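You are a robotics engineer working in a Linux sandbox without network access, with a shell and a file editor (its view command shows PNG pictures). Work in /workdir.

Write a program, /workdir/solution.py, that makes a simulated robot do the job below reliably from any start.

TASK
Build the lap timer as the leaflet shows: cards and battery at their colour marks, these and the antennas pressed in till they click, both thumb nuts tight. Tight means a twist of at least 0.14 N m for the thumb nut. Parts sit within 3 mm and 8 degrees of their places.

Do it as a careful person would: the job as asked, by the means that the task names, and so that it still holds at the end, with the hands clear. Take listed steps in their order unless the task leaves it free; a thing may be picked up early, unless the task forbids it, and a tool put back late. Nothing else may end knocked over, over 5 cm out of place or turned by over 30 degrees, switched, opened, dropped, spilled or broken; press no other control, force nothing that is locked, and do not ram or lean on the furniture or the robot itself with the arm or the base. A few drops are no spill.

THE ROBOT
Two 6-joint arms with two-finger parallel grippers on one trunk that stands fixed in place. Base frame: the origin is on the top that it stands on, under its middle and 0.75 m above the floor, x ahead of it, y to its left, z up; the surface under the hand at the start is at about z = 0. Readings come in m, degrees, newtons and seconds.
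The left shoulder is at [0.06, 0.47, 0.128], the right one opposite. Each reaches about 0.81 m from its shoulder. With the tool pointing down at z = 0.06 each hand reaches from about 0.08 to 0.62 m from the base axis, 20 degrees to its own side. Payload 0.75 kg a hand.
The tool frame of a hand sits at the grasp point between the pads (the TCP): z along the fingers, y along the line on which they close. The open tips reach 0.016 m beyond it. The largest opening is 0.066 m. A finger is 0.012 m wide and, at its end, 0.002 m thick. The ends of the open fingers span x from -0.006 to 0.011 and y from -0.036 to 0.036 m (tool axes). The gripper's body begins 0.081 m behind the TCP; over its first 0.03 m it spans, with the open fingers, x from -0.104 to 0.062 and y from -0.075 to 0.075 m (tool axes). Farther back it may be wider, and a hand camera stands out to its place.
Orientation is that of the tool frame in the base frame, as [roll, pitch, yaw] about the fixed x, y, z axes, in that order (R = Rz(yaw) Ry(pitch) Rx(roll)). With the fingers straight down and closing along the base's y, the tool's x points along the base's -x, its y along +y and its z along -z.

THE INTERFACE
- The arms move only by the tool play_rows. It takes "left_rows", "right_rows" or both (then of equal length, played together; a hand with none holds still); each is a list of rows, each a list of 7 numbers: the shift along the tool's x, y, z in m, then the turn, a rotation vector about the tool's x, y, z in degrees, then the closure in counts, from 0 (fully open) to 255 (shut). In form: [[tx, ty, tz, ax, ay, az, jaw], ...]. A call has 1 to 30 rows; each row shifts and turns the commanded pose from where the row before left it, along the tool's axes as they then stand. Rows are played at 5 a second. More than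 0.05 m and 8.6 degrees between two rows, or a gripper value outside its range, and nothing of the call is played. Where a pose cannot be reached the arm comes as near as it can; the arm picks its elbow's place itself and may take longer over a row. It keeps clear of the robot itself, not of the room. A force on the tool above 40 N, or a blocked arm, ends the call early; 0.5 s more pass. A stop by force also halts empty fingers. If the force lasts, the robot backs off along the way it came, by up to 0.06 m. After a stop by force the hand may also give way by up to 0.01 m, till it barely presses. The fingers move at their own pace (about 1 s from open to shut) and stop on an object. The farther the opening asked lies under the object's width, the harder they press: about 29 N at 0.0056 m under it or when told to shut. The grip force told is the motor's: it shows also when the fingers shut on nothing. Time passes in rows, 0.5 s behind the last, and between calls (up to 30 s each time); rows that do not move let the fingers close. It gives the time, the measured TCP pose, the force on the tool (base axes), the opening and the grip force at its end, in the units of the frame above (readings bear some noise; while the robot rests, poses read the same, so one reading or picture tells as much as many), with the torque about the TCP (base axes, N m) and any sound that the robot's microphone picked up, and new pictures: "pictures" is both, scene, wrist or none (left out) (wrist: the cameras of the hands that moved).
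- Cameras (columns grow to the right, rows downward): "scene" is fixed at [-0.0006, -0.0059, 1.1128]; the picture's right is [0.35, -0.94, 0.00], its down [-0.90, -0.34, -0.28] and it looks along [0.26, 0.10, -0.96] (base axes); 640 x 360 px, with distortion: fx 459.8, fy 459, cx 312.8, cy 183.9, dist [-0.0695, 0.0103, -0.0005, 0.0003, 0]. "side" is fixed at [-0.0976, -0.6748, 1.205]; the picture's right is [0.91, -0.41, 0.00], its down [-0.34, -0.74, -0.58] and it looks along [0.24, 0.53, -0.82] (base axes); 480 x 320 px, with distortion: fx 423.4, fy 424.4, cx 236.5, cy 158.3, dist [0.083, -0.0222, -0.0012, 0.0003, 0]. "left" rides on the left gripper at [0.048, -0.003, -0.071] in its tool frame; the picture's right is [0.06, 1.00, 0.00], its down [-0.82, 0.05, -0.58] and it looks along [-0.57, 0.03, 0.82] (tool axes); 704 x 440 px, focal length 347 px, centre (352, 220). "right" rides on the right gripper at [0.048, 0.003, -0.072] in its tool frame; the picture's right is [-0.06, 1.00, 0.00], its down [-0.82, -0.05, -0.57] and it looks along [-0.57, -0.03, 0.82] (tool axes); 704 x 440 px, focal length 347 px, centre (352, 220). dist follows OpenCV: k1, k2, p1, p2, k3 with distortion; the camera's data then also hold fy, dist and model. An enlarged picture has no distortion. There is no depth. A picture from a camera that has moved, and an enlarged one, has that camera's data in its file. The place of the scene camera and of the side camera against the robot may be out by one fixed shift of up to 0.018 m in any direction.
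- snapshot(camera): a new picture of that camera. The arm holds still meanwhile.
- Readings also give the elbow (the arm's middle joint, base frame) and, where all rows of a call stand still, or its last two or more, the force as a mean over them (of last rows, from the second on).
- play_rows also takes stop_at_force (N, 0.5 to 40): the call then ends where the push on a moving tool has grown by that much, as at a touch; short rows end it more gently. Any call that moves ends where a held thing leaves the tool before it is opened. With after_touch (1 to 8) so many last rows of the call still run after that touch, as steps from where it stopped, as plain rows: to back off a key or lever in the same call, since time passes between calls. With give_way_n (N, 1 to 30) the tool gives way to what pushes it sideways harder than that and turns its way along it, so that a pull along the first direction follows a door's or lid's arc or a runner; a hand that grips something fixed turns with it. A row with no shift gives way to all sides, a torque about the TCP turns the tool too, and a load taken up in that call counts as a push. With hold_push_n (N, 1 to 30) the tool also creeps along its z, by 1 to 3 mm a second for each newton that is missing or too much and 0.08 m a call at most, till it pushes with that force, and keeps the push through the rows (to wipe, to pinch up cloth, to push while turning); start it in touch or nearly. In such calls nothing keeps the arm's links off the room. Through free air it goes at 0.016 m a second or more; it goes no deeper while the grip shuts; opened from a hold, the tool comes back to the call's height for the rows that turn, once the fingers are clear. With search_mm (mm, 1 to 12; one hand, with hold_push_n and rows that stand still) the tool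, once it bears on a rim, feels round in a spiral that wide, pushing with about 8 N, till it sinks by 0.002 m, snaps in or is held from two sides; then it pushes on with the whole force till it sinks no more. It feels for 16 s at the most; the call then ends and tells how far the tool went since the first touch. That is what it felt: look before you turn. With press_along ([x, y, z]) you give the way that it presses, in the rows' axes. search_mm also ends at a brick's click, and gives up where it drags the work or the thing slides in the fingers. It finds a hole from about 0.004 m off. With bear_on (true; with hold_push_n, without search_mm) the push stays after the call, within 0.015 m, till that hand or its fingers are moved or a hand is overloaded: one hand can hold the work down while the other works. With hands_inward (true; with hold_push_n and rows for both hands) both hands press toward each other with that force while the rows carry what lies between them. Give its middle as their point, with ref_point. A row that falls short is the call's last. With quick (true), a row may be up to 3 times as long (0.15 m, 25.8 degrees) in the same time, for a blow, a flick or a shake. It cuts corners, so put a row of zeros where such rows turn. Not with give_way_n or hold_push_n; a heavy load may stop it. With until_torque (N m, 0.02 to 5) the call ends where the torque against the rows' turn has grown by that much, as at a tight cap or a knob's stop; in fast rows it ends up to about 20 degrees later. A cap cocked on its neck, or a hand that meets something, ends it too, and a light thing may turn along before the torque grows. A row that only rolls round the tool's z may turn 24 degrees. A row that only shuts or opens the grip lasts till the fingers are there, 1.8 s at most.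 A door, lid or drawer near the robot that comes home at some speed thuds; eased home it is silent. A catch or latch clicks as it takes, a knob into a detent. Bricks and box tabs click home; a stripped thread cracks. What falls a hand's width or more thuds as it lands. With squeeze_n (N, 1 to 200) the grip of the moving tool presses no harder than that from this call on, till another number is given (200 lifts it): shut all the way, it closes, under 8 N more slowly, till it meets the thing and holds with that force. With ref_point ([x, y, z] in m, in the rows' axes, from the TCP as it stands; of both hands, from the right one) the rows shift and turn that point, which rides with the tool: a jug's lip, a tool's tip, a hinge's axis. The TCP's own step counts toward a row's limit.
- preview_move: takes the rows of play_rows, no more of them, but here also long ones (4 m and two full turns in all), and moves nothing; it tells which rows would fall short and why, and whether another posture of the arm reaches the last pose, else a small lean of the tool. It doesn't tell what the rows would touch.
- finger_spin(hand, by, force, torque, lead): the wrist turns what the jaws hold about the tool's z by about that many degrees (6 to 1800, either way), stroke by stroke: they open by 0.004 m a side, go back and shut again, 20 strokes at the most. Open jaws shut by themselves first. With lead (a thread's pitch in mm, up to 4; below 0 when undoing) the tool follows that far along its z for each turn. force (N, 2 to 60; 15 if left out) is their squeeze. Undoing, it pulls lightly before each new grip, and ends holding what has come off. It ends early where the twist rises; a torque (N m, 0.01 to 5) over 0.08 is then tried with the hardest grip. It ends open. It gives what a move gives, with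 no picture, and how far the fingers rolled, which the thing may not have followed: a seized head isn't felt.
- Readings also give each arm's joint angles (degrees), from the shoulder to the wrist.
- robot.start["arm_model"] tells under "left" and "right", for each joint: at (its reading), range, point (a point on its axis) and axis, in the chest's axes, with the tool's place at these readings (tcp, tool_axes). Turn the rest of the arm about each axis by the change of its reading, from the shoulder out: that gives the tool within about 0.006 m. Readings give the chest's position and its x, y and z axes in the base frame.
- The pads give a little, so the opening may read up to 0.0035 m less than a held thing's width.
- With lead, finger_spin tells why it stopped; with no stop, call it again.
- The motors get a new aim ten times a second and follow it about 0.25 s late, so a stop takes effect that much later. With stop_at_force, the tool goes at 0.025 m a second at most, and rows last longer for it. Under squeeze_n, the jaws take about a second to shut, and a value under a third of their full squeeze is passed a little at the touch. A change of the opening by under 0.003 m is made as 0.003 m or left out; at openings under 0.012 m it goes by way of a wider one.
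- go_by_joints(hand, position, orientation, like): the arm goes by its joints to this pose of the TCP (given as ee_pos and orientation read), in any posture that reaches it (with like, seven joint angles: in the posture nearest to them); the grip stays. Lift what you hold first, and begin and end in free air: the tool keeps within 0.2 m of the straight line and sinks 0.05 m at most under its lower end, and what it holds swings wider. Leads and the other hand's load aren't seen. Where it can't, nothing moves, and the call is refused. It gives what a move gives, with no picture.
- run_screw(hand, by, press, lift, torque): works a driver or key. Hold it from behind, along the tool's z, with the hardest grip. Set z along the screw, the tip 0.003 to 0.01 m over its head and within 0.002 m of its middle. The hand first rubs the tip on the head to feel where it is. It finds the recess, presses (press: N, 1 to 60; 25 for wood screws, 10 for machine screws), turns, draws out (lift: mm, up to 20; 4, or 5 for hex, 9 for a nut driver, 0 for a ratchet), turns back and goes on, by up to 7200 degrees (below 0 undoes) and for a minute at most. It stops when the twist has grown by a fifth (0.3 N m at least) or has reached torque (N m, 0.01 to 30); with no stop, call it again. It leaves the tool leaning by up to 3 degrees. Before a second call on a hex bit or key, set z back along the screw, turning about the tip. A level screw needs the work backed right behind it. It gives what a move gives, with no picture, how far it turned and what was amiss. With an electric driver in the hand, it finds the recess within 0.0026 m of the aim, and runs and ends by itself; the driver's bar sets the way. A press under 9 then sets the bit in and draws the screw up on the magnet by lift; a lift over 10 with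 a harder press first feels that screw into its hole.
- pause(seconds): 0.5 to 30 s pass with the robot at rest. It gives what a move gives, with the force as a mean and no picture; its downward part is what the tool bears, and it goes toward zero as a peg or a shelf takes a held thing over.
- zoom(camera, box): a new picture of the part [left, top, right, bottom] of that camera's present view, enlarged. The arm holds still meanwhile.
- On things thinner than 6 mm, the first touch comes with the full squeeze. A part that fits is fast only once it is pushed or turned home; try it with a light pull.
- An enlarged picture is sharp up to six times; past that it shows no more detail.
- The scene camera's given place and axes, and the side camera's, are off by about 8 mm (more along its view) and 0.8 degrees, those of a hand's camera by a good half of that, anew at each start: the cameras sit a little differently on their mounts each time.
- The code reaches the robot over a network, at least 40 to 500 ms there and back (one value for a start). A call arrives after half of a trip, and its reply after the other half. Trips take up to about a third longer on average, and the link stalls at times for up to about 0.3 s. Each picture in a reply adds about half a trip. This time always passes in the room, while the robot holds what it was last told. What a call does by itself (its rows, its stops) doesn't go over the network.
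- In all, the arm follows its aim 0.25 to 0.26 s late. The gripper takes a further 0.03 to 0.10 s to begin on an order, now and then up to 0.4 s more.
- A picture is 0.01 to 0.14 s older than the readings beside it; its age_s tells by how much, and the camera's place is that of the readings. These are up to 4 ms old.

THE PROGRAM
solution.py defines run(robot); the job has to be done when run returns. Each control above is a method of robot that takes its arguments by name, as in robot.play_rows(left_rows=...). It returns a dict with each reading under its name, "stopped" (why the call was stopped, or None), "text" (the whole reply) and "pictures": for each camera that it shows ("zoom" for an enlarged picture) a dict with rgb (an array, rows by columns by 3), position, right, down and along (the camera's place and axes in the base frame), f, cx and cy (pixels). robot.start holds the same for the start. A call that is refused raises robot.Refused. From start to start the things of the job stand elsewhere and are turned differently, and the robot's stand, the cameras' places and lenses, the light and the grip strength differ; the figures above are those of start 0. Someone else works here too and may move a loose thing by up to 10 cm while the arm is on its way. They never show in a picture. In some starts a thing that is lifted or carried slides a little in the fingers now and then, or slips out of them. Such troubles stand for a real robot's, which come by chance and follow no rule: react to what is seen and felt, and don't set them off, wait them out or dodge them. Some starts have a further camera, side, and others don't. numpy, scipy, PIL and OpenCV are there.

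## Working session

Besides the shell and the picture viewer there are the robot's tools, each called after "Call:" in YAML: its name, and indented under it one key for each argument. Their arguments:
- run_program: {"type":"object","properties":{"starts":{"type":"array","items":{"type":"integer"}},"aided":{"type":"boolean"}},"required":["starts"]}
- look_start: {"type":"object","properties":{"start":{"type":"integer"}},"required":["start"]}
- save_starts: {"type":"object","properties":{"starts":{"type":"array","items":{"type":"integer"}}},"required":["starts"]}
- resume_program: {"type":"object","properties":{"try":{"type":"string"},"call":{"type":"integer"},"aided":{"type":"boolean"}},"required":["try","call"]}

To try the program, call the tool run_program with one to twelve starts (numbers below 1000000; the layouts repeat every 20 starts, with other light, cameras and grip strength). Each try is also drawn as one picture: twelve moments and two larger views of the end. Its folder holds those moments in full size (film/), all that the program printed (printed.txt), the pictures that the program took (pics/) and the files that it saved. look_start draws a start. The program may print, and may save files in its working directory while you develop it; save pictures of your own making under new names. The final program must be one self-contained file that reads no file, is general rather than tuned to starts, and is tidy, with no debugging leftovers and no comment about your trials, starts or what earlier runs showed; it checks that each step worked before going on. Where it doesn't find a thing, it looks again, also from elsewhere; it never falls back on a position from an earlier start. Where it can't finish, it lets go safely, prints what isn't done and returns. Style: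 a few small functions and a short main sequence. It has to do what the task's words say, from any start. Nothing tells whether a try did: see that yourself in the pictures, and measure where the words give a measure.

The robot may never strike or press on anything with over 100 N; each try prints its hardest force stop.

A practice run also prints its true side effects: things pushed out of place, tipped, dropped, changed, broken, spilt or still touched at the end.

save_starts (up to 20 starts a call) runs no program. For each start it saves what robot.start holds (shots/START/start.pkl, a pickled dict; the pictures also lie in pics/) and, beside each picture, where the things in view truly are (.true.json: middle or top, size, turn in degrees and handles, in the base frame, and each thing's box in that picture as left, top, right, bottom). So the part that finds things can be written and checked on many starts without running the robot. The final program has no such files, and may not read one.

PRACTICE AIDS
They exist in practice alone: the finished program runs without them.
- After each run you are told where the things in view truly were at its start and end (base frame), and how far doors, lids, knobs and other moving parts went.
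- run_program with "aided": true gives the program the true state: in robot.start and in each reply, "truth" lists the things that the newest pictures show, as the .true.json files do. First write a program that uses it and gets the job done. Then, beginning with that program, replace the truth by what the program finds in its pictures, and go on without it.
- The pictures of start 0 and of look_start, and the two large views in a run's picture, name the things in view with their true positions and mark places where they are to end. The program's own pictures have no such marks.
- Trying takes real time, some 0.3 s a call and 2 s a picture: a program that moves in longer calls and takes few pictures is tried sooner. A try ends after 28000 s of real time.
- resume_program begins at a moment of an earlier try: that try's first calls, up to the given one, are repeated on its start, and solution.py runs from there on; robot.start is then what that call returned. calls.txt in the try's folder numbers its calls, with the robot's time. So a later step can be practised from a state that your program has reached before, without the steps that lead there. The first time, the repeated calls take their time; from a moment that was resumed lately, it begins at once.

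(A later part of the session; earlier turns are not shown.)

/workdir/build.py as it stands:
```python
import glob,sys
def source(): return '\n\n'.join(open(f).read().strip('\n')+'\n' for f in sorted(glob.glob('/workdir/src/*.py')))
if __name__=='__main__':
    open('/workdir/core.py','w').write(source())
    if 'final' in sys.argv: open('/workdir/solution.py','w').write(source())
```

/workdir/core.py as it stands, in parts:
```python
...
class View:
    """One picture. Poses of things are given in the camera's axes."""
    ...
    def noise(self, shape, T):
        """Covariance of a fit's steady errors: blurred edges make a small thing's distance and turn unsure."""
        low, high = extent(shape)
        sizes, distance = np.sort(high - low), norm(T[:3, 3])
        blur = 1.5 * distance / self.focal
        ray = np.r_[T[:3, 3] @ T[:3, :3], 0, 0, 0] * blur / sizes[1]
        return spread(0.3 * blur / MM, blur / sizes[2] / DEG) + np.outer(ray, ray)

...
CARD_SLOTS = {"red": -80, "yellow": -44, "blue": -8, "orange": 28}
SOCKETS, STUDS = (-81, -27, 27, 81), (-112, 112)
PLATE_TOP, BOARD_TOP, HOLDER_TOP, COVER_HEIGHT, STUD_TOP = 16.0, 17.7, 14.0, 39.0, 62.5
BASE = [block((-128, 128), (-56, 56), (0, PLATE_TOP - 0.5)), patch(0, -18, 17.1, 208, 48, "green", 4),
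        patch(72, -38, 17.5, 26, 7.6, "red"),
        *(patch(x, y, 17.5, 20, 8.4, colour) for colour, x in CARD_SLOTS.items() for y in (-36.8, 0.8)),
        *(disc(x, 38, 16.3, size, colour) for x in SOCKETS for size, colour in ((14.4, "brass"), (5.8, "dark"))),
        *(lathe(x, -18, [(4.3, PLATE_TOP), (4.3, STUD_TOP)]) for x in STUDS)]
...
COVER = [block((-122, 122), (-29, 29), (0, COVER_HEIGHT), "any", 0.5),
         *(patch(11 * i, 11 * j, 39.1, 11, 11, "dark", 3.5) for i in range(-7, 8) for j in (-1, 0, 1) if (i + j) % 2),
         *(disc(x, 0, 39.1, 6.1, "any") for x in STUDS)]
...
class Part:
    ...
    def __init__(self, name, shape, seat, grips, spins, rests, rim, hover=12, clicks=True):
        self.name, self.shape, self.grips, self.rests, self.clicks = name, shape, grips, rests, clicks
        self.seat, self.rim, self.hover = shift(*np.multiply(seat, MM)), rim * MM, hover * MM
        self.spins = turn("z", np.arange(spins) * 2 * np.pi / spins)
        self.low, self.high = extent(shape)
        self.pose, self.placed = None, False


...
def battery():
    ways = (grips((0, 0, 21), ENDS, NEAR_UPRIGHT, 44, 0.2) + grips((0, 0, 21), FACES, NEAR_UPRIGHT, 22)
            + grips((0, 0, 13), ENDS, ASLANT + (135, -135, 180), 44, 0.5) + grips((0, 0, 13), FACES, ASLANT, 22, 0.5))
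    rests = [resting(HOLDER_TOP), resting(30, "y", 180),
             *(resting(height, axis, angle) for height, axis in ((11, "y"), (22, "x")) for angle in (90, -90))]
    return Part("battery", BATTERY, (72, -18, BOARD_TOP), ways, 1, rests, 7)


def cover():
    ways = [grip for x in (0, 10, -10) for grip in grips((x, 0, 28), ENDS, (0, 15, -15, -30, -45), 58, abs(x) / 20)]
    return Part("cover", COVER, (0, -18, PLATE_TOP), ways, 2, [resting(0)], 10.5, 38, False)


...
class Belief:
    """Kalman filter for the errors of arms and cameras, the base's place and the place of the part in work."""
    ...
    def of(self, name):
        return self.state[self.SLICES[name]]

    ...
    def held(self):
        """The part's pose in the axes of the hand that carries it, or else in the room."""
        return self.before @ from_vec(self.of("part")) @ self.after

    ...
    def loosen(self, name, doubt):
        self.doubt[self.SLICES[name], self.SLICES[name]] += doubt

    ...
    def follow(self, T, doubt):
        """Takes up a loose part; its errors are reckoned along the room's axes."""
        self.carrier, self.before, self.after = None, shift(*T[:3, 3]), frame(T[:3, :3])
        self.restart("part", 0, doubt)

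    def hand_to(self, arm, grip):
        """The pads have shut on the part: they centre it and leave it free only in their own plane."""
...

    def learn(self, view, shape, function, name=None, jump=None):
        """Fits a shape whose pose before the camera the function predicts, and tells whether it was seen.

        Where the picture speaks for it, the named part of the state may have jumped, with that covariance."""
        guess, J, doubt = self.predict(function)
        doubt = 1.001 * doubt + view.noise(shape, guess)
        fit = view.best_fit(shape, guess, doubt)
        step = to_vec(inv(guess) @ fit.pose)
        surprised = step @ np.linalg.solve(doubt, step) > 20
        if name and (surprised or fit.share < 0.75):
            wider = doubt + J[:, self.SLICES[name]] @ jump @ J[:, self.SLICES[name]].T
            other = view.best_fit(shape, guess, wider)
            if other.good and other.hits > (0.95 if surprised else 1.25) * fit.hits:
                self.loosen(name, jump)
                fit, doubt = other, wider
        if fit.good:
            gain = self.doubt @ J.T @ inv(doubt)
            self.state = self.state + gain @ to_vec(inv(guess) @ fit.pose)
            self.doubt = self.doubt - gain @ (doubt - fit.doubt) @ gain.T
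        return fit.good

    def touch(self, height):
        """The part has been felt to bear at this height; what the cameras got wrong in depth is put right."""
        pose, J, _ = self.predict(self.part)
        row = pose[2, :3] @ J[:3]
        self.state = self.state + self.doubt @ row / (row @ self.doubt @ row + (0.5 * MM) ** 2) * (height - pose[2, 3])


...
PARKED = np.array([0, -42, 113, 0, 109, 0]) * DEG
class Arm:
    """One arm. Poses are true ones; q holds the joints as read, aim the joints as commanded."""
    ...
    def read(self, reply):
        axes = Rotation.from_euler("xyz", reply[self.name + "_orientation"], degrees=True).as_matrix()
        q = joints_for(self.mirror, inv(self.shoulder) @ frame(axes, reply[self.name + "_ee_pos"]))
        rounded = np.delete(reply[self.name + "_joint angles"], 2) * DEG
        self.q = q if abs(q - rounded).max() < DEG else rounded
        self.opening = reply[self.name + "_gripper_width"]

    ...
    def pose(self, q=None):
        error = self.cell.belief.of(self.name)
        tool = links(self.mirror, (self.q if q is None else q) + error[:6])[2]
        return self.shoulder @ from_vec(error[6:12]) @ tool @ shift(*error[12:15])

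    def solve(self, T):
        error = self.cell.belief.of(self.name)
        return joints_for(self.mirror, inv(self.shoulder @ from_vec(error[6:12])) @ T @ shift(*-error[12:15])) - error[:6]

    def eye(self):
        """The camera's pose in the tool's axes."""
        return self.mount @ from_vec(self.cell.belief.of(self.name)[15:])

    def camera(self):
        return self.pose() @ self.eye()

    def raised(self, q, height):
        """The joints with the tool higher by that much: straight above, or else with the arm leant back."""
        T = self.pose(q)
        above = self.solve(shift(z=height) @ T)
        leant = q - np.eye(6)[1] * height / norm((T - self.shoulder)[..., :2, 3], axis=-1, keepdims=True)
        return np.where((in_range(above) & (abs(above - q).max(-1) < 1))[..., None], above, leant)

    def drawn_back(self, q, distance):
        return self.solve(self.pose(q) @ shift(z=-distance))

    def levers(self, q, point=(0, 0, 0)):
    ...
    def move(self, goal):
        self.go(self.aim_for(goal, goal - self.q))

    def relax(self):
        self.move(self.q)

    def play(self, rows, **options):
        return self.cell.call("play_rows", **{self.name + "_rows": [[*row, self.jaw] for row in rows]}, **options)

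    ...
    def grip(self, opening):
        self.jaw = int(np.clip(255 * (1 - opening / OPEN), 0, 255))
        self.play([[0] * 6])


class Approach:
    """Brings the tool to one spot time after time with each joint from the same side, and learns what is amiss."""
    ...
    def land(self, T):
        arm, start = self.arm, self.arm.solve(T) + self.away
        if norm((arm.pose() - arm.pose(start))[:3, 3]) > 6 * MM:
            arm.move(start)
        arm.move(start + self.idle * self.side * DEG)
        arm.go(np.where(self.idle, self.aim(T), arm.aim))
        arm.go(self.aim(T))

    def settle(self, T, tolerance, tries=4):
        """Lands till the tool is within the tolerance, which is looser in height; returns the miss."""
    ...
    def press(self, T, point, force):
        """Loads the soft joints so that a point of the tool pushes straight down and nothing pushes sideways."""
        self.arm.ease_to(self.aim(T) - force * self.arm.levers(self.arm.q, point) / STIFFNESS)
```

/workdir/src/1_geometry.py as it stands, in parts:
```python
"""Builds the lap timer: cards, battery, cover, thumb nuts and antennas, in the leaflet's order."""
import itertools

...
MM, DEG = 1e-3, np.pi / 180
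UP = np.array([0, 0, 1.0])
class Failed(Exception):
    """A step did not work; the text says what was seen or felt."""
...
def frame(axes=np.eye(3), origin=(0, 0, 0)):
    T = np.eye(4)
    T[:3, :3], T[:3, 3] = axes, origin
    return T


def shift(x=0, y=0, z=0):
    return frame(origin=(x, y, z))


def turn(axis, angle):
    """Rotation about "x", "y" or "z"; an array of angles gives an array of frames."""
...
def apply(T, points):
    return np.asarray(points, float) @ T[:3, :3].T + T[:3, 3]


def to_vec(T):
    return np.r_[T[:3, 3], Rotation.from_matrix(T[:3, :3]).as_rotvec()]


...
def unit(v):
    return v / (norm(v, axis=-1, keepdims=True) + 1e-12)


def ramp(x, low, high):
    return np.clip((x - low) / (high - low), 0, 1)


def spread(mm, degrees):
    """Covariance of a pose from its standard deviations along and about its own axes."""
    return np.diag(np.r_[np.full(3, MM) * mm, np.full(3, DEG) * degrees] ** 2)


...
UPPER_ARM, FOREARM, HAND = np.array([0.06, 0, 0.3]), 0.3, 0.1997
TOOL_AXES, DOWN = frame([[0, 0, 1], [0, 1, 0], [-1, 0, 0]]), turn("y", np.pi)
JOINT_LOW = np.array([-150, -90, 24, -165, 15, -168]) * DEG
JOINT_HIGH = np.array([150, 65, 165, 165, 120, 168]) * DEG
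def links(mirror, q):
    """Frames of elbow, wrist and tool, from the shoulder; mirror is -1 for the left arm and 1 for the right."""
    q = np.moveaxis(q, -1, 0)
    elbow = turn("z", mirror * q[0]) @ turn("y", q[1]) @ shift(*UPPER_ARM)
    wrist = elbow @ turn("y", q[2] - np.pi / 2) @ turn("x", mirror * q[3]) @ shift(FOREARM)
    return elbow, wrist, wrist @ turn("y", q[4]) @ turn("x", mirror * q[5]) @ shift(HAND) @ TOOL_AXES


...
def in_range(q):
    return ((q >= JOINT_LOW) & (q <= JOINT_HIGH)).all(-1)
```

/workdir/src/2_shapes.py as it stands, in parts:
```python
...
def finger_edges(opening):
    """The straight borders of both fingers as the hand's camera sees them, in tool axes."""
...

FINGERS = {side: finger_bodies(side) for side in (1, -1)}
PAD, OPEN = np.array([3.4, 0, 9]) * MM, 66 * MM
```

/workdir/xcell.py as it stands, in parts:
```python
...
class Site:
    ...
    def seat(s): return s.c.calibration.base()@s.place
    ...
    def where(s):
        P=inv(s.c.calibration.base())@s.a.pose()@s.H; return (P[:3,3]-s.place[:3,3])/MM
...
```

View /workdir/v/m8.png

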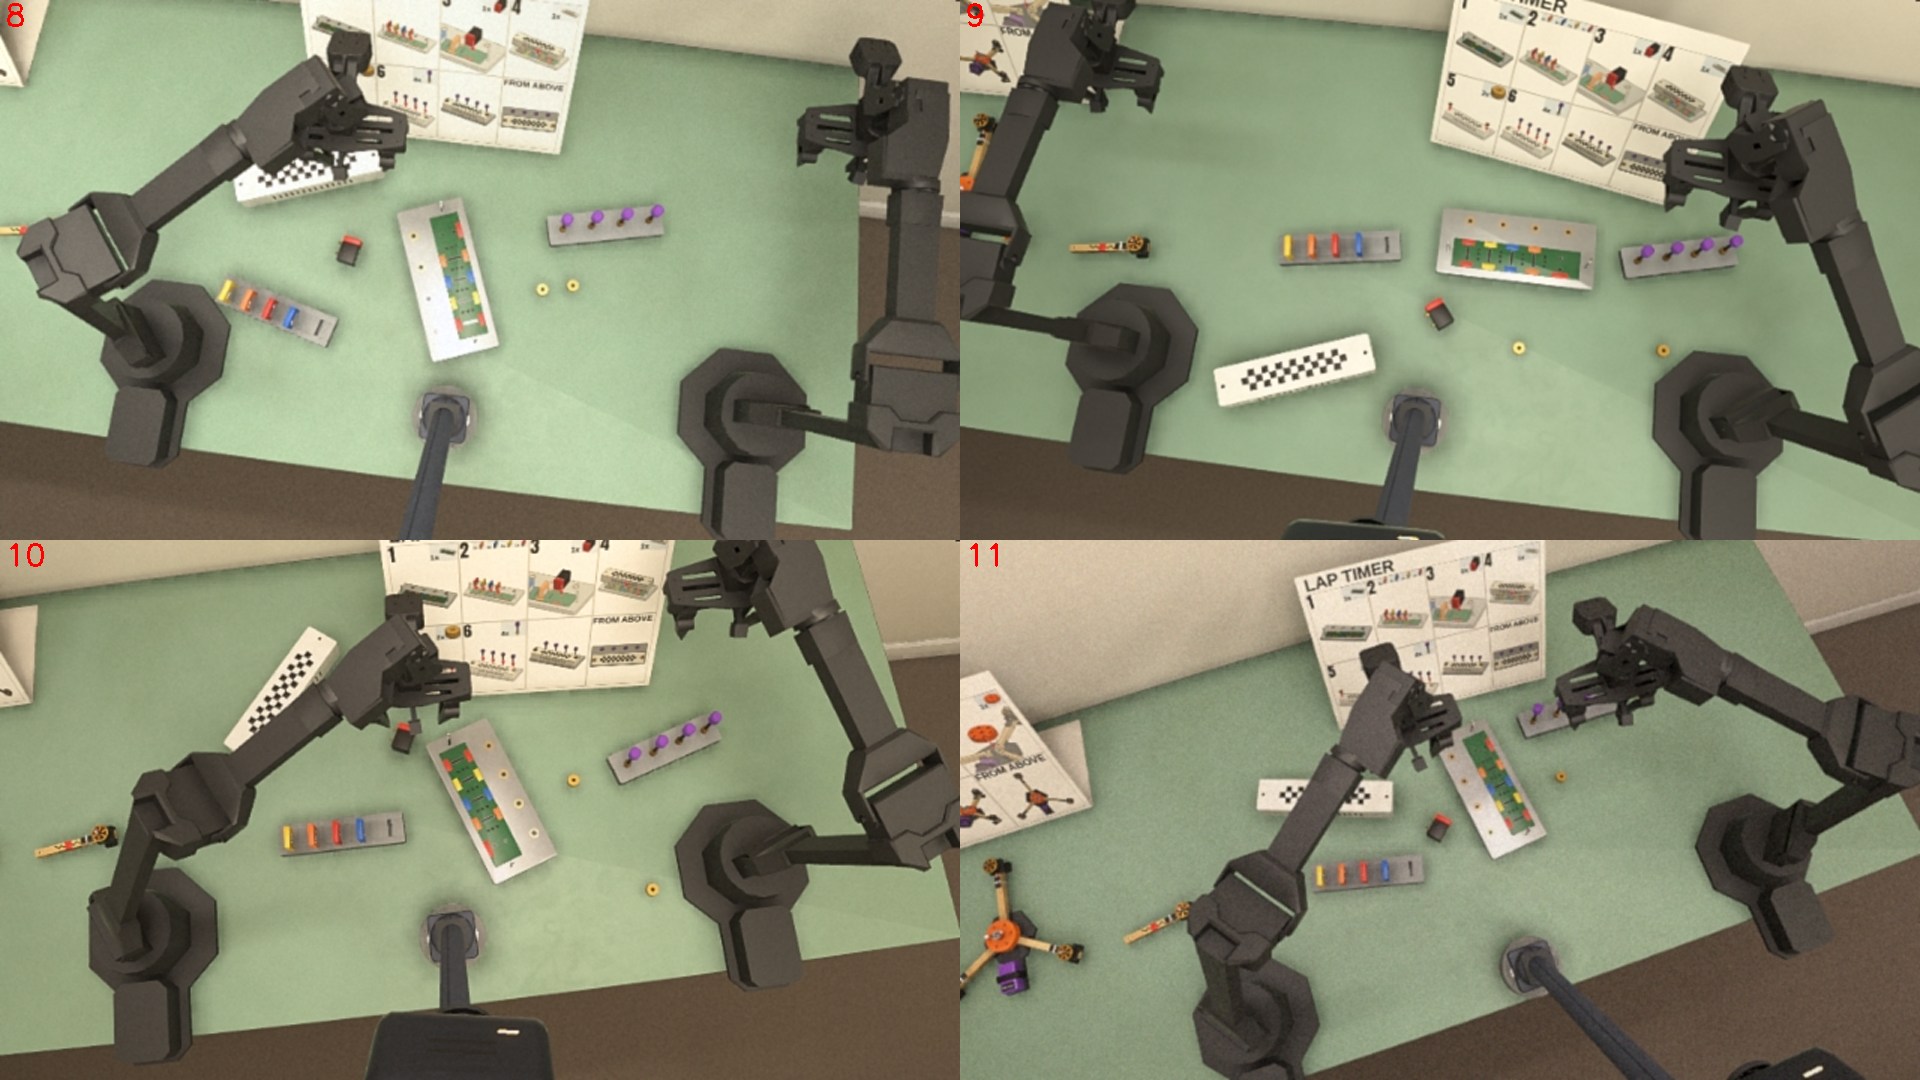

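```bash
cd /workdir && python3 - <<'E'
import re
p='src/2_shapes.py'; s=open(p).read()
s=s.replace('''FINGERS = {side''','''def hand_balls(opening):
    """Balls (x, y, z, radius) that fill the hand, in tool axes."""
    balls = [(52, 0, -80, 27), (0, 0, -145, 48), (0, 0, -200, 48),
             *((x, y, -101, 25) for x in (-15, 15) for y in (-55, -18, 18, 55)),
             *((x, y, -104, 29) for x in (-50, -82) for y in (-10, 10))]
    for back, side in itertools.product((0.015, 0.07, 0.15, 0.25, 0.38, 0.54, 0.74, 1), (1, -1)):
        radius = 1 + 13.5 * back
        balls += [(x, side * (opening / 2 / MM + 8 * back + radius), 16 - 80 * back, radius)
                  for x in np.linspace(radius - 1.6 - 29.4 * back, 8.4 + 15.6 * back - radius, 3)]
    return np.array(balls) * MM


def box_balls(low, high):
    """Points spread through a box, as balls of no size."""
    steps = [np.linspace(a, b, 2 + int((b - a) / (25 * MM))) for a, b in zip(low, high)]
    return np.array(list(itertools.product(*steps, [0])))


def carry(T, balls):
    """Balls at one pose or at each of an array of poses."""
    centres = balls[:, :3] @ np.swapaxes(T[..., :3, :3], -1, -2) + T[..., None, :3, 3]
    return np.concatenate([centres, np.broadcast_to(balls[:, 3:], centres.shape[:-1] + (1,))], -1)


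def gap_between(balls, others):
    distance = norm(balls[..., None, :3] - others[..., None, :, :3], axis=-1)
    return (distance - balls[..., None, 3] - others[..., None, :, 3]).min((-1, -2))


FINGERS = {side''')
open(p,'w').write(s)
p='src/5_robot.py'; s=open(p).read()
s=s.replace('''    def raised(self, q, height):
        """The joints with the tool higher by that much: straight above, or else with the arm leant back."""
        T = self.pose(q)
        above = self.solve(shift(z=height) @ T)
        leant = q - np.eye(6)[1] * height / norm((T - self.shoulder)[..., :2, 3], axis=-1, keepdims=True)
        return np.where((in_range(above) & (abs(above - q).max(-1) < 1))[..., None], above, leant)

    def drawn_back(self, q, distance):
        return self.solve(self.pose(q) @ shift(z=-distance))
''','''    def balls(self, q, opening):
        elbow, wrist, _ = links(self.mirror, q)
        forearm = np.array([(-x, 0, 0, 40 * MM) for x in np.linspace(0.06, FOREARM, 5)])
        forearm = carry(self.shoulder @ wrist, forearm)
        return np.concatenate([carry(self.pose(q), hand_balls(opening)), forearm], -2)

    def backed(self, q, distance, way=UP):
        """The joints with the tool moved that way, or else with the arm leant back."""
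        T = self.pose(q)
        straight = self.solve(shift(*way * distance) @ T)
        if in_range(straight) and abs(straight - q).max() < 1:
            return straight
        return q - np.eye(6)[1] * distance / max(norm((T - self.shoulder)[:2, 3]), 0.3)
''').replace("elbow, wrist, _ = links(self.mirror, q)\n        forearm = np","wrist = links(self.mirror, q)[1]\n        forearm = np")
s=s.replace("arm.move(start + self.idle * self.side * DEG)","arm.move(start + self.idle * self.side * 0.7 * DEG)")
s=s.replace('''    def learn(self, view, shape, function, name=None, jump=None):''','''    def learn(self, view, shape, function, name=None, jump=None, play=0):''')
s=s.replace("doubt = 1.001 * doubt + view.noise(shape, guess)","doubt = 1.001 * doubt + view.noise(shape, guess) + play")
open(p,'w').write(s)
p='src/4_parts.py'; s=open(p).read()
s=s.replace("self.pose, self.placed = None, False","self.balls, self.pose, self.placed = box_balls(self.low, self.high), None, False")
open(p,'w').write(s)
E
cat > src/6_planning.py <<'E'
# ---------------------------------------------------------------- planning

FIXTURES = [(np.eye(4), (-50, -50, 0), (50, 50, 1000)),
            *((shift(0.06, y), (-65, -65, 0), (65, 65, 160)) for y in (0.47, -0.47)),
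            *((shift(y=y), (-900, -200, 0), (900, 200, 150)) for y in (0.82, -0.82))]


class Room:
    """Boxes that the arms and their loads keep clear of."""

    def __init__(self, cell, without):
        base = cell.belief.base()
        boxes = FIXTURES + cell.furniture + [(base, (-128, -56, 0), (128, 56, BOARD_TOP))]
        if not cell.cover.placed:
            boxes += [(base @ shift(x * MM, -18 * MM), (-5, -5, 0), (5, 5, STUD_TOP)) for x in STUDS]
        boxes += [(pose, part.low / MM, part.high / MM) for part, pose in cell.known(without)]
        self.boxes = [(inv(T @ shift(*np.add(low, high) * MM / 2)), np.subtract(high, low) * MM / 2)
                      for T, low, high in boxes]

    def gaps(self, balls):
        """The least gap from each set of balls to the table and to each box, box by box."""
        centres, radii = balls[..., :3], balls[..., 3]
        beyond = (abs(apply(back, centres)) - half for back, half in self.boxes)
        return np.array([(centres[..., 2] - radii).min(-1),
                         *((norm(b.clip(0), axis=-1) + b.max(-1).clip(max=0) - radii).min(-1) for b in beyond)])


def strain(q):
    """The cost of postures: it rises near the joints' limits and is infinite beyond them."""
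    margin = np.minimum(q - JOINT_LOW, JOINT_HIGH - q)
    return np.where(in_range(q), (ramp(margin, 12 * DEG, 0) ** 2).sum(-1), np.inf)


def tucked(q):
    return np.r_[q[0], PARKED[1:5], q[5]]


def route(cell, arm, goal):
    """The way to the goal, as postures, that is short and keeps well clear."""
    room, start, belief = Room(cell, cell.work if cell.belief.carrier else None), arm.q, cell.belief
    other = cell.other(arm)

    def cost(stops):
        q = np.vstack([np.linspace(a, b, 2 + int(abs(b - a).max() / (3 * DEG))) for a, b in zip([start] + stops, stops)])
        balls = arm.balls(q, arm.opening)
        if belief.carrier is arm:
            balls = np.concatenate([balls, carry(arm.pose(q) @ belief.held(), cell.work.balls)], -2)
        gap = np.minimum(room.gaps(balls).min(0), gap_between(balls, other.balls(other.q, other.opening)))
        if gap.min() < min(gap[0], gap[-1], 5 * MM) - 3 * MM:
            return np.inf
        steps = norm(np.diff(balls[..., :3], axis=0), axis=-1).max(1)
        return 0.03 * len(stops) + steps @ (1 + 30 * ramp(gap[1:], 30 * MM, 0) ** 2)

    def at_level(q, level):
        return [arm.backed(q, level - arm.pose(q)[2, 3])] if level > arm.pose(q)[2, 3] + 10 * MM else []

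    ways = [at_level(start, level) + middle + at_level(goal, level) + [goal] for level in (0, 0.09, 0.13, 0.18)
            for middle in ([], [tucked(start), tucked(goal)], [tucked(start)], [tucked(goal)])]
    costs = [cost(stops) for stops in ways]
    if np.isinf(min(costs)):
        raise Failed("there is no clear way for the arm")
    return ways[np.argmin(costs)]


def viewpoints(cell, arm, point, distance, count):
    """Postures, as unlike each other as may be, in which the hand's camera looks down at a point."""
    round_ = turn("z", np.arange(12) * np.pi / 6)
    slants = (round_[:, None] @ turn("y", np.array([0, 15, 30, 45]) * DEG)).reshape(-1, 1, 4, 4)
    cameras = shift(*point) @ slants @ round_ @ DOWN @ shift(z=-distance)
    q = arm.solve(cameras.reshape(-1, 4, 4) @ inv(arm.eye()))
    q = q[(strain(q) < 0.5) & (abs(q[:, 3]) < 60 * DEG)]
    q = q[Room(cell, None).gaps(arm.balls(q, OPEN)).min(0) > 45 * MM]
    chosen = list(q[np.argsort(arm.pose(q)[:, 2, 2] + (arm.pose(q) @ arm.eye())[:, 2, 2])[:1]])
    while 0 < len(chosen) < count:
        chosen.append(q[norm((q[:, None] - chosen) * [1, 1, 1, 1, 1, 0.4], axis=2).min(1).argmax()])
    return chosen


class Planner:
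    """Chooses hand and grip for a part, and what to do with it once it is held."""

    DETOUR = 3
    MEETINGS = np.array([frame(axes, (x, 0, 0.2)) for x in (0.22, 0.3)
                         for axes in Rotation.random(1500, random_state=0).as_matrix()])

    def __init__(self, cell, part):
        self.cell, self.part, self.room = cell, part, Room(cell, part)
        seats = cell.belief.base() @ part.seat @ part.spins
        self.seating = {(arm, grip): self.effort(arm, grip, seats, part.rim + part.hover + 5 * MM)
                        for arm in cell.arms for grip in part.grips}

    def effort(self, arm, grip, poses, lift=25 * MM):
        """How awkward it is to hold the part at each pose and to lift it straight up from there."""
        T = poses @ grip.tool
        q = arm.solve(np.array([T, shift(z=lift) @ T]))
        cost = (strain(q).mean(0) + (np.arccos(-T[:, 2, 2].clip(-1, 1)) / (45 * DEG)) ** 2 + ramp(T[:, 2, 0], 0, -1)
                + (norm((T - arm.shoulder)[:, :2, 3], axis=1) / 0.7) ** 2 + grip.cost)
        cost[abs(T[:, 2, 1]) > 0.4] = np.inf
        able = np.isfinite(cost)
        if able.any():
            gaps = self.room.gaps(arm.balls(q[:, able], grip.opening)).min(1)
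            cost[able] += np.where(gaps.min(0) > 0, 2 * (ramp(gaps, 10 * MM, 0) ** 2).sum(0), np.inf)
        return cost

    def first_hold(self):
        """The arm, the grip and the part's pose, turned to suit that grip."""
        poses = self.part.pose @ self.part.spins
        efforts = {hold: self.effort(*hold, poses) for hold in self.seating}
        costs = {hold: effort.min() + self.seating[hold].min() for hold, effort in efforts.items()}
        for hold in sorted(efforts, key=lambda hold: efforts[hold].min()):
            if efforts[hold].min() + self.DETOUR < min(costs.values()):
                costs[hold] = efforts[hold].min() + self.onward(*hold)[0]
        best = min(costs, key=costs.get)
        if np.isinf(costs[best]):
            raise Failed(f"no hand can take the {self.part.name} to its place")
        return *best, poses[efforts[best].argmin()]

    def onward(self, arm, grip):
        """The cheapest next step with the part held so: its cost, its action and that action's arguments."""
        seating = self.seating[arm, grip]
        options = [(seating.min(), insert, (arm, self.part.spins[seating.argmin()]))]
        if seating.min() > self.DETOUR:
            options += self.handovers(arm, grip) if self.part.clicks else self.stopovers(arm, grip)
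        return min(options, key=lambda option: option[0])

    def handovers(self, giver, grip):
        taker, options = self.cell.other(giver), []
        for new in sorted(self.part.grips, key=lambda new: self.seating[taker, new].min())[:16]:
            T = inv(grip.tool) @ self.part.spins @ new.tool
            gaps = np.min([gap_between(carry(T @ shift(z=-back), hand_balls(width)), hand_balls(grip.opening))
                           for width, back in ((new.width, 0), (new.opening, 0), (new.opening, 15 * MM))], 0)
            cost = self.DETOUR + self.seating[taker, new].min() + 3 * ramp(gaps.max(), 10 * MM, 0) ** 2
            if gaps.max() > 2 * MM:
                options.append((cost, hand_over, (giver, new, self.part.spins[gaps.argmax()])))
        return options

    def meeting(self, giver, held, tool):
        """The giver's posture for a handover; held is the part in its hand, tool the taker's in the part's axes."""
        taker = self.cell.other(giver)
        a, b = giver.solve(self.MEETINGS @ inv(held)), taker.solve(self.MEETINGS @ tool)
        cost = strain(a) + strain(b) + strain(taker.solve(self.MEETINGS @ tool @ shift(z=-60 * MM)))
        cost += np.nan_to_num(a[:, 3] ** 2 + b[:, 3] ** 2 + 0.1 * (a[:, 5] ** 2 + b[:, 5] ** 2))
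        for k in np.argsort(cost)[:40]:
            if np.isfinite(cost[k]) and self.room.gaps(np.vstack([giver.balls(a[k], OPEN),
                                                                  taker.balls(b[k], OPEN)])).min() > 30 * MM:
                return a[k]
        raise Failed("the hands have no place to meet")

    @functools.cached_property
    def spots(self):
        """Free places on the table where the part can stand."""
        grid = np.array([shift(x, y, -self.part.low[2]) for x in np.arange(0.04, 0.5, 0.02)
                         for y in np.arange(-0.3, 0.31, 0.02)])
        poses = (grid[:, None] @ turn("z", np.arange(24) * np.pi / 12)).reshape(-1, 4, 4)
        return poses[self.room.gaps(carry(poses, self.part.balls[self.part.balls[:, 2] == self.part.low[2]]))[1:].min(0)
                     > 15 * MM]

    @functools.cached_property
    def from_spots(self):
        holds = sorted(self.seating, key=lambda hold: self.seating[hold].min())[:4]
        return np.min([self.effort(*hold, self.spots) + self.seating[hold].min() for hold in holds], 0)

    def stopovers(self, arm, grip):
        best = np.argsort(self.from_spots)[:400]
        costs = self.DETOUR + self.effort(arm, grip, self.spots[best]) + self.from_spots[best]
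        return [(costs.min(), set_down, (arm, self.spots[best[costs.argmin()]]))] if len(best) else []
E
sed -i 's/^import itertools/import functools\nimport itertools/' src/1_geometry.py
cat > src/7_cell.py <<'E'
# ---------------------------------------------------------------- the workplace

BASE_CREEP = np.diag([MM, MM, 0.5 * DEG]) ** 2
SLIDE = spread([0.6, 0.05, 0.6], [0.1, 1.5, 0.1])


class Cell:
    """The robot, the parts and all that is known of them."""

    def __init__(self, robot):
        self.robot, self.belief, self.heard = robot, Belief(), ""
        self.arms = [Arm(self, "left"), Arm(self, "right")]
        self.cover = cover()
        self.parts = [*map(card, CARD_SLOTS), battery(), self.cover, *map(nut, range(2)), *map(antenna, range(4))]
        self.furniture, self.work, self.grip = [], None, None

    def call(self, control, **arguments):
        try:
            reply = getattr(self.robot, control)(**arguments)
        except self.robot.Refused as refusal:
            raise Failed(str(refusal))
        if "left_ee_pos" in reply:
            for arm in self.arms:
                arm.read(reply)
        self.heard += reply.get("heard", "")
        return reply

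    def other(self, arm):
        return self.arms[arm is self.arms[0]]

    def place_of(self, part):
        if part is self.work and self.belief.carrier:
            return self.belief.part()
        return self.belief.base() @ part.seat if part.placed else part.pose

    def known(self, without):
        places = ((part, self.place_of(part)) for part in self.parts if part is not without)
        return [(part, pose) for part, pose in places if pose is not None]

    def travel(self, arm, goal):
        if not np.isfinite(goal).all():
            raise Failed("a pose is out of reach")
        for stop in route(self, arm, goal):
            for q in np.linspace(arm.q, stop, 2 + int(abs((stop - arm.q) * [1, 1, 1, 1, 1, 0.4]).max()))[1:]:
                arm.move(q)

    def park(self, arm):
        if abs(arm.q - PARKED)[:5].max() > 5 * DEG:
            self.travel(arm, PARKED)

    def look(self, arm):
        return View(arm.play([[0] * 6], pictures="wrist")["pictures"][arm.name])

    def screen(self, view, camera, without):
        """Tells a view what may hide things from it."""
        things = [(arm.pose() @ shift(y=side * arm.opening / 2), FINGERS[side]) for arm in self.arms for side in (1, -1)]
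        things += [(pose, part.shape) for part, pose in self.known(without)]
        view.blockers = [(inv(camera) @ pose, body) for pose, shape in things for body in shape
                         if isinstance(body, Solid)]

    def see_base(self, arm, view):
        """Updates the base's place, by its own marks and by the cover once that is on."""
        def before_camera(seat=np.eye(4)):
            return lambda: inv(arm.camera()) @ self.belief.base() @ seat

        self.belief.loosen("base", BASE_CREEP)
        seen = False
        if self.cover.placed:
            self.screen(view, arm.camera(), self.cover)
            seen = self.belief.learn(view, COVER, before_camera(self.cover.seat), "base", 36 * BASE_CREEP,
                                     spread(0.7, 0.3))
        self.screen(view, arm.camera(), None)
        if not self.belief.learn(view, BASE, before_camera(), "base", (9 if seen else 36) * BASE_CREEP) and not seen:
            raise Failed("the base is not where it was")

    def see_work(self, arm, view):
        """Updates the place of the part in work, be it in a hand or lying about."""
        self.screen(view, arm.camera(), self.work)
        jump = 50 * SLIDE if self.belief.carrier else spread([8, 8, 3], [4, 4, 10])
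        if not self.belief.learn(view, self.work.shape, lambda: inv(arm.camera()) @ self.belief.part(), "part", jump):
            raise Failed(f"the {self.work.name} is not where it was")
E
cat > src/8_finding.py <<'E'
# ---------------------------------------------------------------- finding things

def survey(cell):
    raise NotImplementedError


def calibrate(cell):
    """Learns the errors of both arms and their cameras from the fingers and from views of the base."""
    for arm in cell.arms:
        cell.belief.learn(cell.look(arm), finger_edges(arm.opening), lambda: inv(arm.eye()))
        for q in viewpoints(cell, arm, apply(cell.belief.base(), [0, 0, BOARD_TOP * MM]), 0.21, 5):
            cell.travel(arm, q)
            cell.see_base(arm, cell.look(arm))
        cell.park(arm)
E
cat > src/9_actions.py <<'E'
# ---------------------------------------------------------------- actions

SEARCH = np.array([(0, 0), (0, 0), (0, 1), (0, -1), (1, 0), (-1, 0), (1, 1), (-1, -1), (1, -1), (-1, 1)]) * 1.8 * MM


def way_out(T):
    """Up and back from a tool pose, in the plane of the pads."""
    way = UP - T[:3, 2]
    return unit(way - T[:3, 1] * (way @ T[:3, 1]))


def holds(arm, grip):
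    return -4 * MM < arm.opening - grip.width < 1.5 * MM


def close_in(cell, arm, grip, way):
    """Brings the open hand round the part in work, looking as it goes, and shuts it."""
    def backed(distance):
        return arm.backed(arm.solve(cell.belief.part() @ grip.tool), distance, way)

    arm.grip(grip.opening)
    cell.travel(arm, backed(55 * MM))
    planned = cell.belief.part()
    cell.see_work(arm, cell.look(arm))
    if norm((cell.belief.part() - planned)[:3, 3]) > 25 * MM:
        raise Failed(f"the {cell.work.name} has moved")
    approach = Approach(arm, backed(26 * MM) - backed(0))
    approach.settle(arm.pose(backed(26 * MM)), 2 * MM, 2)
    cell.see_work(arm, cell.look(arm))
    if approach.settle(cell.belief.part() @ grip.tool, 1.2 * MM, 3) > 3.5 * MM:
        raise Failed(f"the hand did not get round the {cell.work.name}")
    arm.grip(0)
    if not holds(arm, grip):
        arm.grip(grip.opening)
        arm.move(backed(30 * MM))
        raise Failed(f"the fingers missed the {cell.work.name}")
    cell.belief.hand_to(arm, grip)
    cell.grip = grip


def let_go(cell, arm, way):
    arm.relax()
    arm.grip(cell.grip.opening)
    arm.move(arm.backed(arm.q, 35 * MM, way))


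def take(cell, arm, grip, pose):
    cell.park(cell.other(arm))
    cell.belief.follow(pose, spread([5, 5, 0.5], [1, 1, 5]))
    close_in(cell, arm, grip, way_out(pose @ grip.tool))
    cell.work.pose = None
    arm.move(arm.backed(arm.q, 20 * MM))
    arm.move(arm.backed(arm.q, 35 * MM))


def hand_over(cell, giver, grip, spin):
    belief, taker, old = cell.belief, cell.other(giver), cell.grip
    cell.travel(giver, Planner(cell, cell.work).meeting(giver, belief.held(), spin @ grip.tool))
    giver.relax()
    belief.loosen("part", SLIDE)
    cell.see_work(giver, cell.look(giver))
    belief.after = belief.after @ spin
    close_in(cell, taker, grip, -(belief.part() @ grip.tool)[:3, 2])
    taker.relax()
    giver.grip(old.opening)
    giver.move(giver.backed(giver.q, 60 * MM, -giver.pose()[:3, 2]))
    belief.loosen("part", 4 * SLIDE)
    cell.park(giver)


def release(cell, arm):
    """Lets go of the part where it stands, draws back, and returns the pose in which it is then seen."""
    cell.belief.follow(cell.belief.part(), spread([1.5, 1.5, 3], 2))
    let_go(cell, arm, way_out(arm.pose()))
    cell.see_work(arm, cell.look(arm))
    return cell.belief.part()


def set_down(cell, arm, spot):
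    cell.travel(arm, arm.backed(arm.solve(spot @ inv(cell.belief.held())), 25 * MM))
    cell.belief.loosen("part", SLIDE)
    cell.see_work(arm, cell.look(arm))
    arm.move(arm.solve(shift(z=-2 * MM) @ spot @ inv(cell.belief.held())))
    release(cell, arm)
    cell.work.pose = spot


def insert(cell, arm, spin):
    """Lowers the held part on its place, feels for the way in, and presses it home."""
    belief, part = cell.belief, cell.work

    def tool(height, x=0, y=0):
        return belief.base() @ shift(x, y, height) @ part.seat @ spin @ inv(belief.held())

    def height():
        return belief.part()[2, 3] - part.seat[2, 3]

    def look():
        view = cell.look(arm)
        cell.see_base(arm, view)
        belief.loosen("part", SLIDE)
        cell.see_work(arm, view)

    cell.park(cell.other(arm))
    cell.travel(arm, arm.backed(arm.solve(tool(part.rim + part.hover)), 15 * MM))
    look()
    approach = Approach(arm, arm.backed(arm.solve(tool(part.rim)), part.hover + 2 * MM) - arm.solve(tool(part.rim)))
    for x, y in SEARCH:
        approach.settle(tool(part.rim + 5 * MM, x, y), 0.7 * MM, 3)
        look()
        goal, foot, cell.heard = tool(part.rim - 2 * MM, x, y), belief.held()[:3, 3], ""
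        approach.land(goal)
        approach.press(goal, foot, 8 if part.clicks else 4)
        if height() > part.rim - 1.8 * MM:
            belief.touch(part.seat[2, 3] + part.rim)
        elif not part.clicks:
            arm.move(arm.solve(shift(z=-part.rim) @ arm.pose()))
            break
        elif any(approach.press(goal, foot, force) or "snap" in cell.heard for force in range(12, 37, 4)):
            break
        arm.relax()
    else:
        raise Failed(f"the {part.name} does not go in")
    miss = to_vec(inv(belief.base() @ part.seat @ spin) @ release(cell, arm))
    if norm(miss[:2]) > 4 * MM or miss[2] > 8 * MM:
        raise Failed(f"the {part.name} is not in its place")
    part.placed = True
E
cat > src/A_main.py <<'E'
# ---------------------------------------------------------------- the job

def advance(cell, part):
    """Takes the next step that brings a part nearer to its place."""
    planner, carrier = Planner(cell, part), cell.belief.carrier
    if not carrier:
        return take(cell, *planner.first_hold())
    cost, action, arguments = planner.onward(carrier, cell.grip)
    if np.isinf(cost):
        raise Failed(f"the {part.name} cannot be brought to its place")
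    action(cell, *arguments)


def fit(cell, part):
    cell.work = part
    while not part.placed:
        advance(cell, part)


def run(robot):
    cell = Cell(robot)
    for arm in cell.arms:
        arm.move(tucked(arm.q))
        arm.move(PARKED)
    survey(cell)
    calibrate(cell)
    for part in cell.parts:
        fit(cell, part)
E
python3 build.py && cat > offline.py <<'E'
from core import *
import pickle,json,glob,time
np.set_printoptions(precision=2,suppress=True,linewidth=170)
class Fake:
    Refused=RuntimeError
    def __init__(s,k): s.start=pickle.load(open(f'/workdir/shots/{k}/start.pkl','rb'))
def things(k):
    th={}
    for f in glob.glob(f'/workdir/shots/{k}/pics/*.true.json'):
        for t in json.load(open(f))['things']: th[(t['name'],tuple(t['centre']))]=t
    return list(th.values())
E
python3 -c "
from offline import *
for k in range(20):
    print(k,[(t['name'],t['centre'],t['yaw'],t['tilt']) for t in things(k) if 'boom' in t['name'] or 'dron' in t['name'] or 'batt' in t['name']], sum(t['name']=='receiver card' for t in things(k)))
"; grep -n "batt" -r runs/010_start20/solution.py | head -20
```

```text
0 [('timer battery', [0.203, 0.129, 0.011], -56.0, 90)] 4
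1 [('timer battery', [0.219, -0.051, 0.011], -99.0, 90)] 4
2 [('timer battery', [0.213, 0.152, 0.011], 75.0, 90)] 4
3 [('timer battery', [0.192, 0.219, 0.011], 57.0, 90)] 4
4 [('timer battery', [0.284, 0.028, 0.011], 126.0, 90)] 4
5 [('timer battery', [0.039, 0.131, 0.011], -3.0, 90)] 4
6 [('timer battery', [0.262, 0.086, 0.011], 157.0, 90)] 4
7 [('timer battery', [0.212, 0.166, 0.011], -157.0, 90)] 4
8 [('timer battery', [0.248, 0.195, 0.011], -11.0, 90)] 4
9 [('timer battery', [0.17, -0.014, 0.011], 37.0, 90), ('cracked boom', [0.218, 0.541, 0.024], -82.0, 0)] 4
10 [('timer battery', [0.333, 0.047, 0.011], -24.0, 90)] 4
11 [('timer battery', [0.284, 0.071, 0.011], -47.0, 90)] 4
12 [('timer battery', [0.144, 0.035, 0.011], 85.0, 90)] 4
13 [('timer battery', [0.266, 0.169, 0.011], -91.0, 90)] 4
14 [('timer battery', [0.272, 0.056, 0.011], 169.0, 90), ('cracked boom', [0.218, 0.641, 0.024], -82.0, 0)] 4
15 [('timer battery', [0.341, 0.075, 0.011], -150.0, 90)] 4
16 [('timer battery', [0.088, 0.091, 0.011], -35.0, 90)] 4
17 [('timer battery', [0.194, 0.233, 0.026], 166.0, 0)] 4
18 [('timer battery', [0.042, -0.08, 0.011], -105.0, 90), ('cracked boom', [0.168, 0.591, 0.024], -82.0, 0), ('boom', [0.192, 0.801, 0.024], -120.0, 0)] 4
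19 [('timer battery', [0.152, -0.066, 0.011], 113.0, 90)] 4
```

```bash
cd /workdir && cat > solution.py <<'E'
import sys; sys.path.insert(0,'/workdir')
from core import *
import pickle
def run(robot):
    cell=Cell(robot)
    for arm in cell.arms:
        arm.move(tucked(arm.q)); arm.move(PARKED)
    for box in ([0,0,256,360],[200,50,400,250],[0,0,640,360],[100,100,260,280]):
        p=robot.zoom(camera='scene',box=box)['pictures']['zoom']
        print(box,p['rgb'].shape,p['f'],p['cx'],p['cy'],robot.start['pictures']['scene']['f'])
    print([ (a.q-PARKED)/DEG for a in cell.arms])
E
```

```text
(no output)
```

Call:
run_program:
  starts: [3]
  aided: true

```text
start 3: the program ran to its end; ended at 8 s after 8 calls; force stops 0; side effects: none; picture: runs/014_start3/film.png
truly, at the start (base frame, m): timer base middle [0.227, 0.052, 0.031], turned -23.0 degrees; timer cover middle [0.365, 0.319, 0.02], turned -96.0 degrees; receiver card middle [0.256, 0.305, 0.025], turned 179.0 degrees; receiver card middle [0.257, 0.381, 0.025], turned 179.0 degrees; receiver card middle [0.256, 0.268, 0.026], turned 180.0 degrees; receiver card middle [0.257, 0.344, 0.025], turned 180.0 degrees; timer battery middle [0.192, 0.219, 0.011], turned 57.0 degrees; thumb nut middle [0.265, -0.119, 0.007], turned 42.0 degrees; thumb nut middle [0.124, -0.131, 0.007], turned -134.0 degrees; antenna middle [0.378, -0.151, 0.043], turned 161.0 degrees; antenna middle [0.362, -0.197, 0.043], turned 161.0 degrees; antenna middle [0.346, -0.242, 0.043], turned 161.0 degrees; antenna middle [0.331, -0.287, 0.043], turned 161.0 degrees; antenna holder middle [0.354, -0.219, 0.007], turned -109.0 degrees; leaflet middle [0.547, 0.031, 0.133], turned -96.0 degrees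; card holder middle [0.259, 0.302, 0.007], turned -90.0 degrees
truly, at the end (base frame, m): timer base middle [0.227, 0.052, 0.031], turned -23.0 degrees; timer cover middle [0.365, 0.319, 0.02], turned -96.0 degrees; receiver card middle [0.256, 0.305, 0.025], turned 179.0 degrees; receiver card middle [0.257, 0.381, 0.025], turned 179.0 degrees; receiver card middle [0.256, 0.268, 0.026], turned 180.0 degrees; receiver card middle [0.257, 0.344, 0.025], turned 180.0 degrees; timer battery middle [0.192, 0.219, 0.011], turned 57.0 degrees; thumb nut middle [0.265, -0.119, 0.007], turned 42.0 degrees; thumb nut middle [0.124, -0.131, 0.007], turned -134.0 degrees; antenna middle [0.378, -0.151, 0.043], turned 161.0 degrees; antenna middle [0.362, -0.197, 0.043], turned 161.0 degrees; antenna middle [0.346, -0.242, 0.043], turned 161.0 degrees; antenna middle [0.331, -0.287, 0.043], turned 161.0 degrees; card holder middle [0.259, 0.302, 0.007], turned -90.0 degrees; cracked boom middle [0.218, 0.691, 0.024], turned -82.0 degrees; antenna holder middle [0.354, -0.219, 0.007], turned -109.0 degrees
[0, 0, 256, 360] (358, 640, 3) 437.5 326.9 182.9 459.8
[200, 50, 400, 250] (358, 640, 3) 815.1 342.9 240.1 459.8
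[0, 0, 640, 360] (358, 640, 3) 436.8 313.4 182.7 459.8
[100, 100, 260, 280] (358, 640, 3) 897.5 583.1 166.8 459.8
[array([ 0.13184877,  0.26593682, -0.04694499, -0.21124767, -0.21899935,
       -0.03616287]), array([ 0.53228891,  0.21939032,  0.21667918, -0.2095111 , -0.13503186,
        0.26454298])]
```

```bash
cd /workdir && python3 - <<'E'
p='src/8_finding.py'; s=open(p).read()
s=s.replace('''def survey(cell):''','''def overview(cell):
    """The scene camera's picture, enlarged piece by piece and put together."""
    height, width = cell.robot.start["pictures"]["scene"]["rgb"].shape[:2]
    boxes = [[i * width // 3, j * height // 3, (i + 1) * width // 3, (j + 1) * height // 3]
             for i in range(3) for j in range(3)]
    tiles = [cell.call("zoom", camera="scene", box=box)["pictures"]["zoom"] for box in boxes]
    middle = tiles[4]
    whole = dict(middle, rgb=np.zeros((3 * height, 3 * width, 3), np.uint8), cx=middle["cx"] + width,
                 cy=middle["cy"] + height)
    for tile in tiles:
        scale = whole["f"] / tile["f"]
        x, y = (whole[c] - 0.5 - scale * (tile[c] - 0.5) for c in ("cx", "cy"))
        cv2.warpAffine(tile["rgb"], np.array([[scale, 0, x], [0, scale, y]]), (3 * width, 3 * height), whole["rgb"],
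                       borderMode=cv2.BORDER_TRANSPARENT)
    return whole


def survey(cell):''')
open(p,'w').write(s)
E
python3 build.py; cat > solution.py <<'E'
import sys; sys.path.insert(0,'/workdir')
from core import *
import pickle,os
def run(robot):
    cell=Cell(robot)
    for arm in cell.arms:
        arm.move(tucked(arm.q)); arm.move(PARKED)
    w=overview(cell)
    r=robot.snapshot(camera='scene')
    k=os.getcwd().split('start')[-1]
    pickle.dump((w,r['truth']+robot.start['truth']),open(f'mosaic.pk','wb'))
    cv2.imwrite('mosaic.jpg',w['rgb'][:,:,::-1])
E
```

```text
(no output)
```

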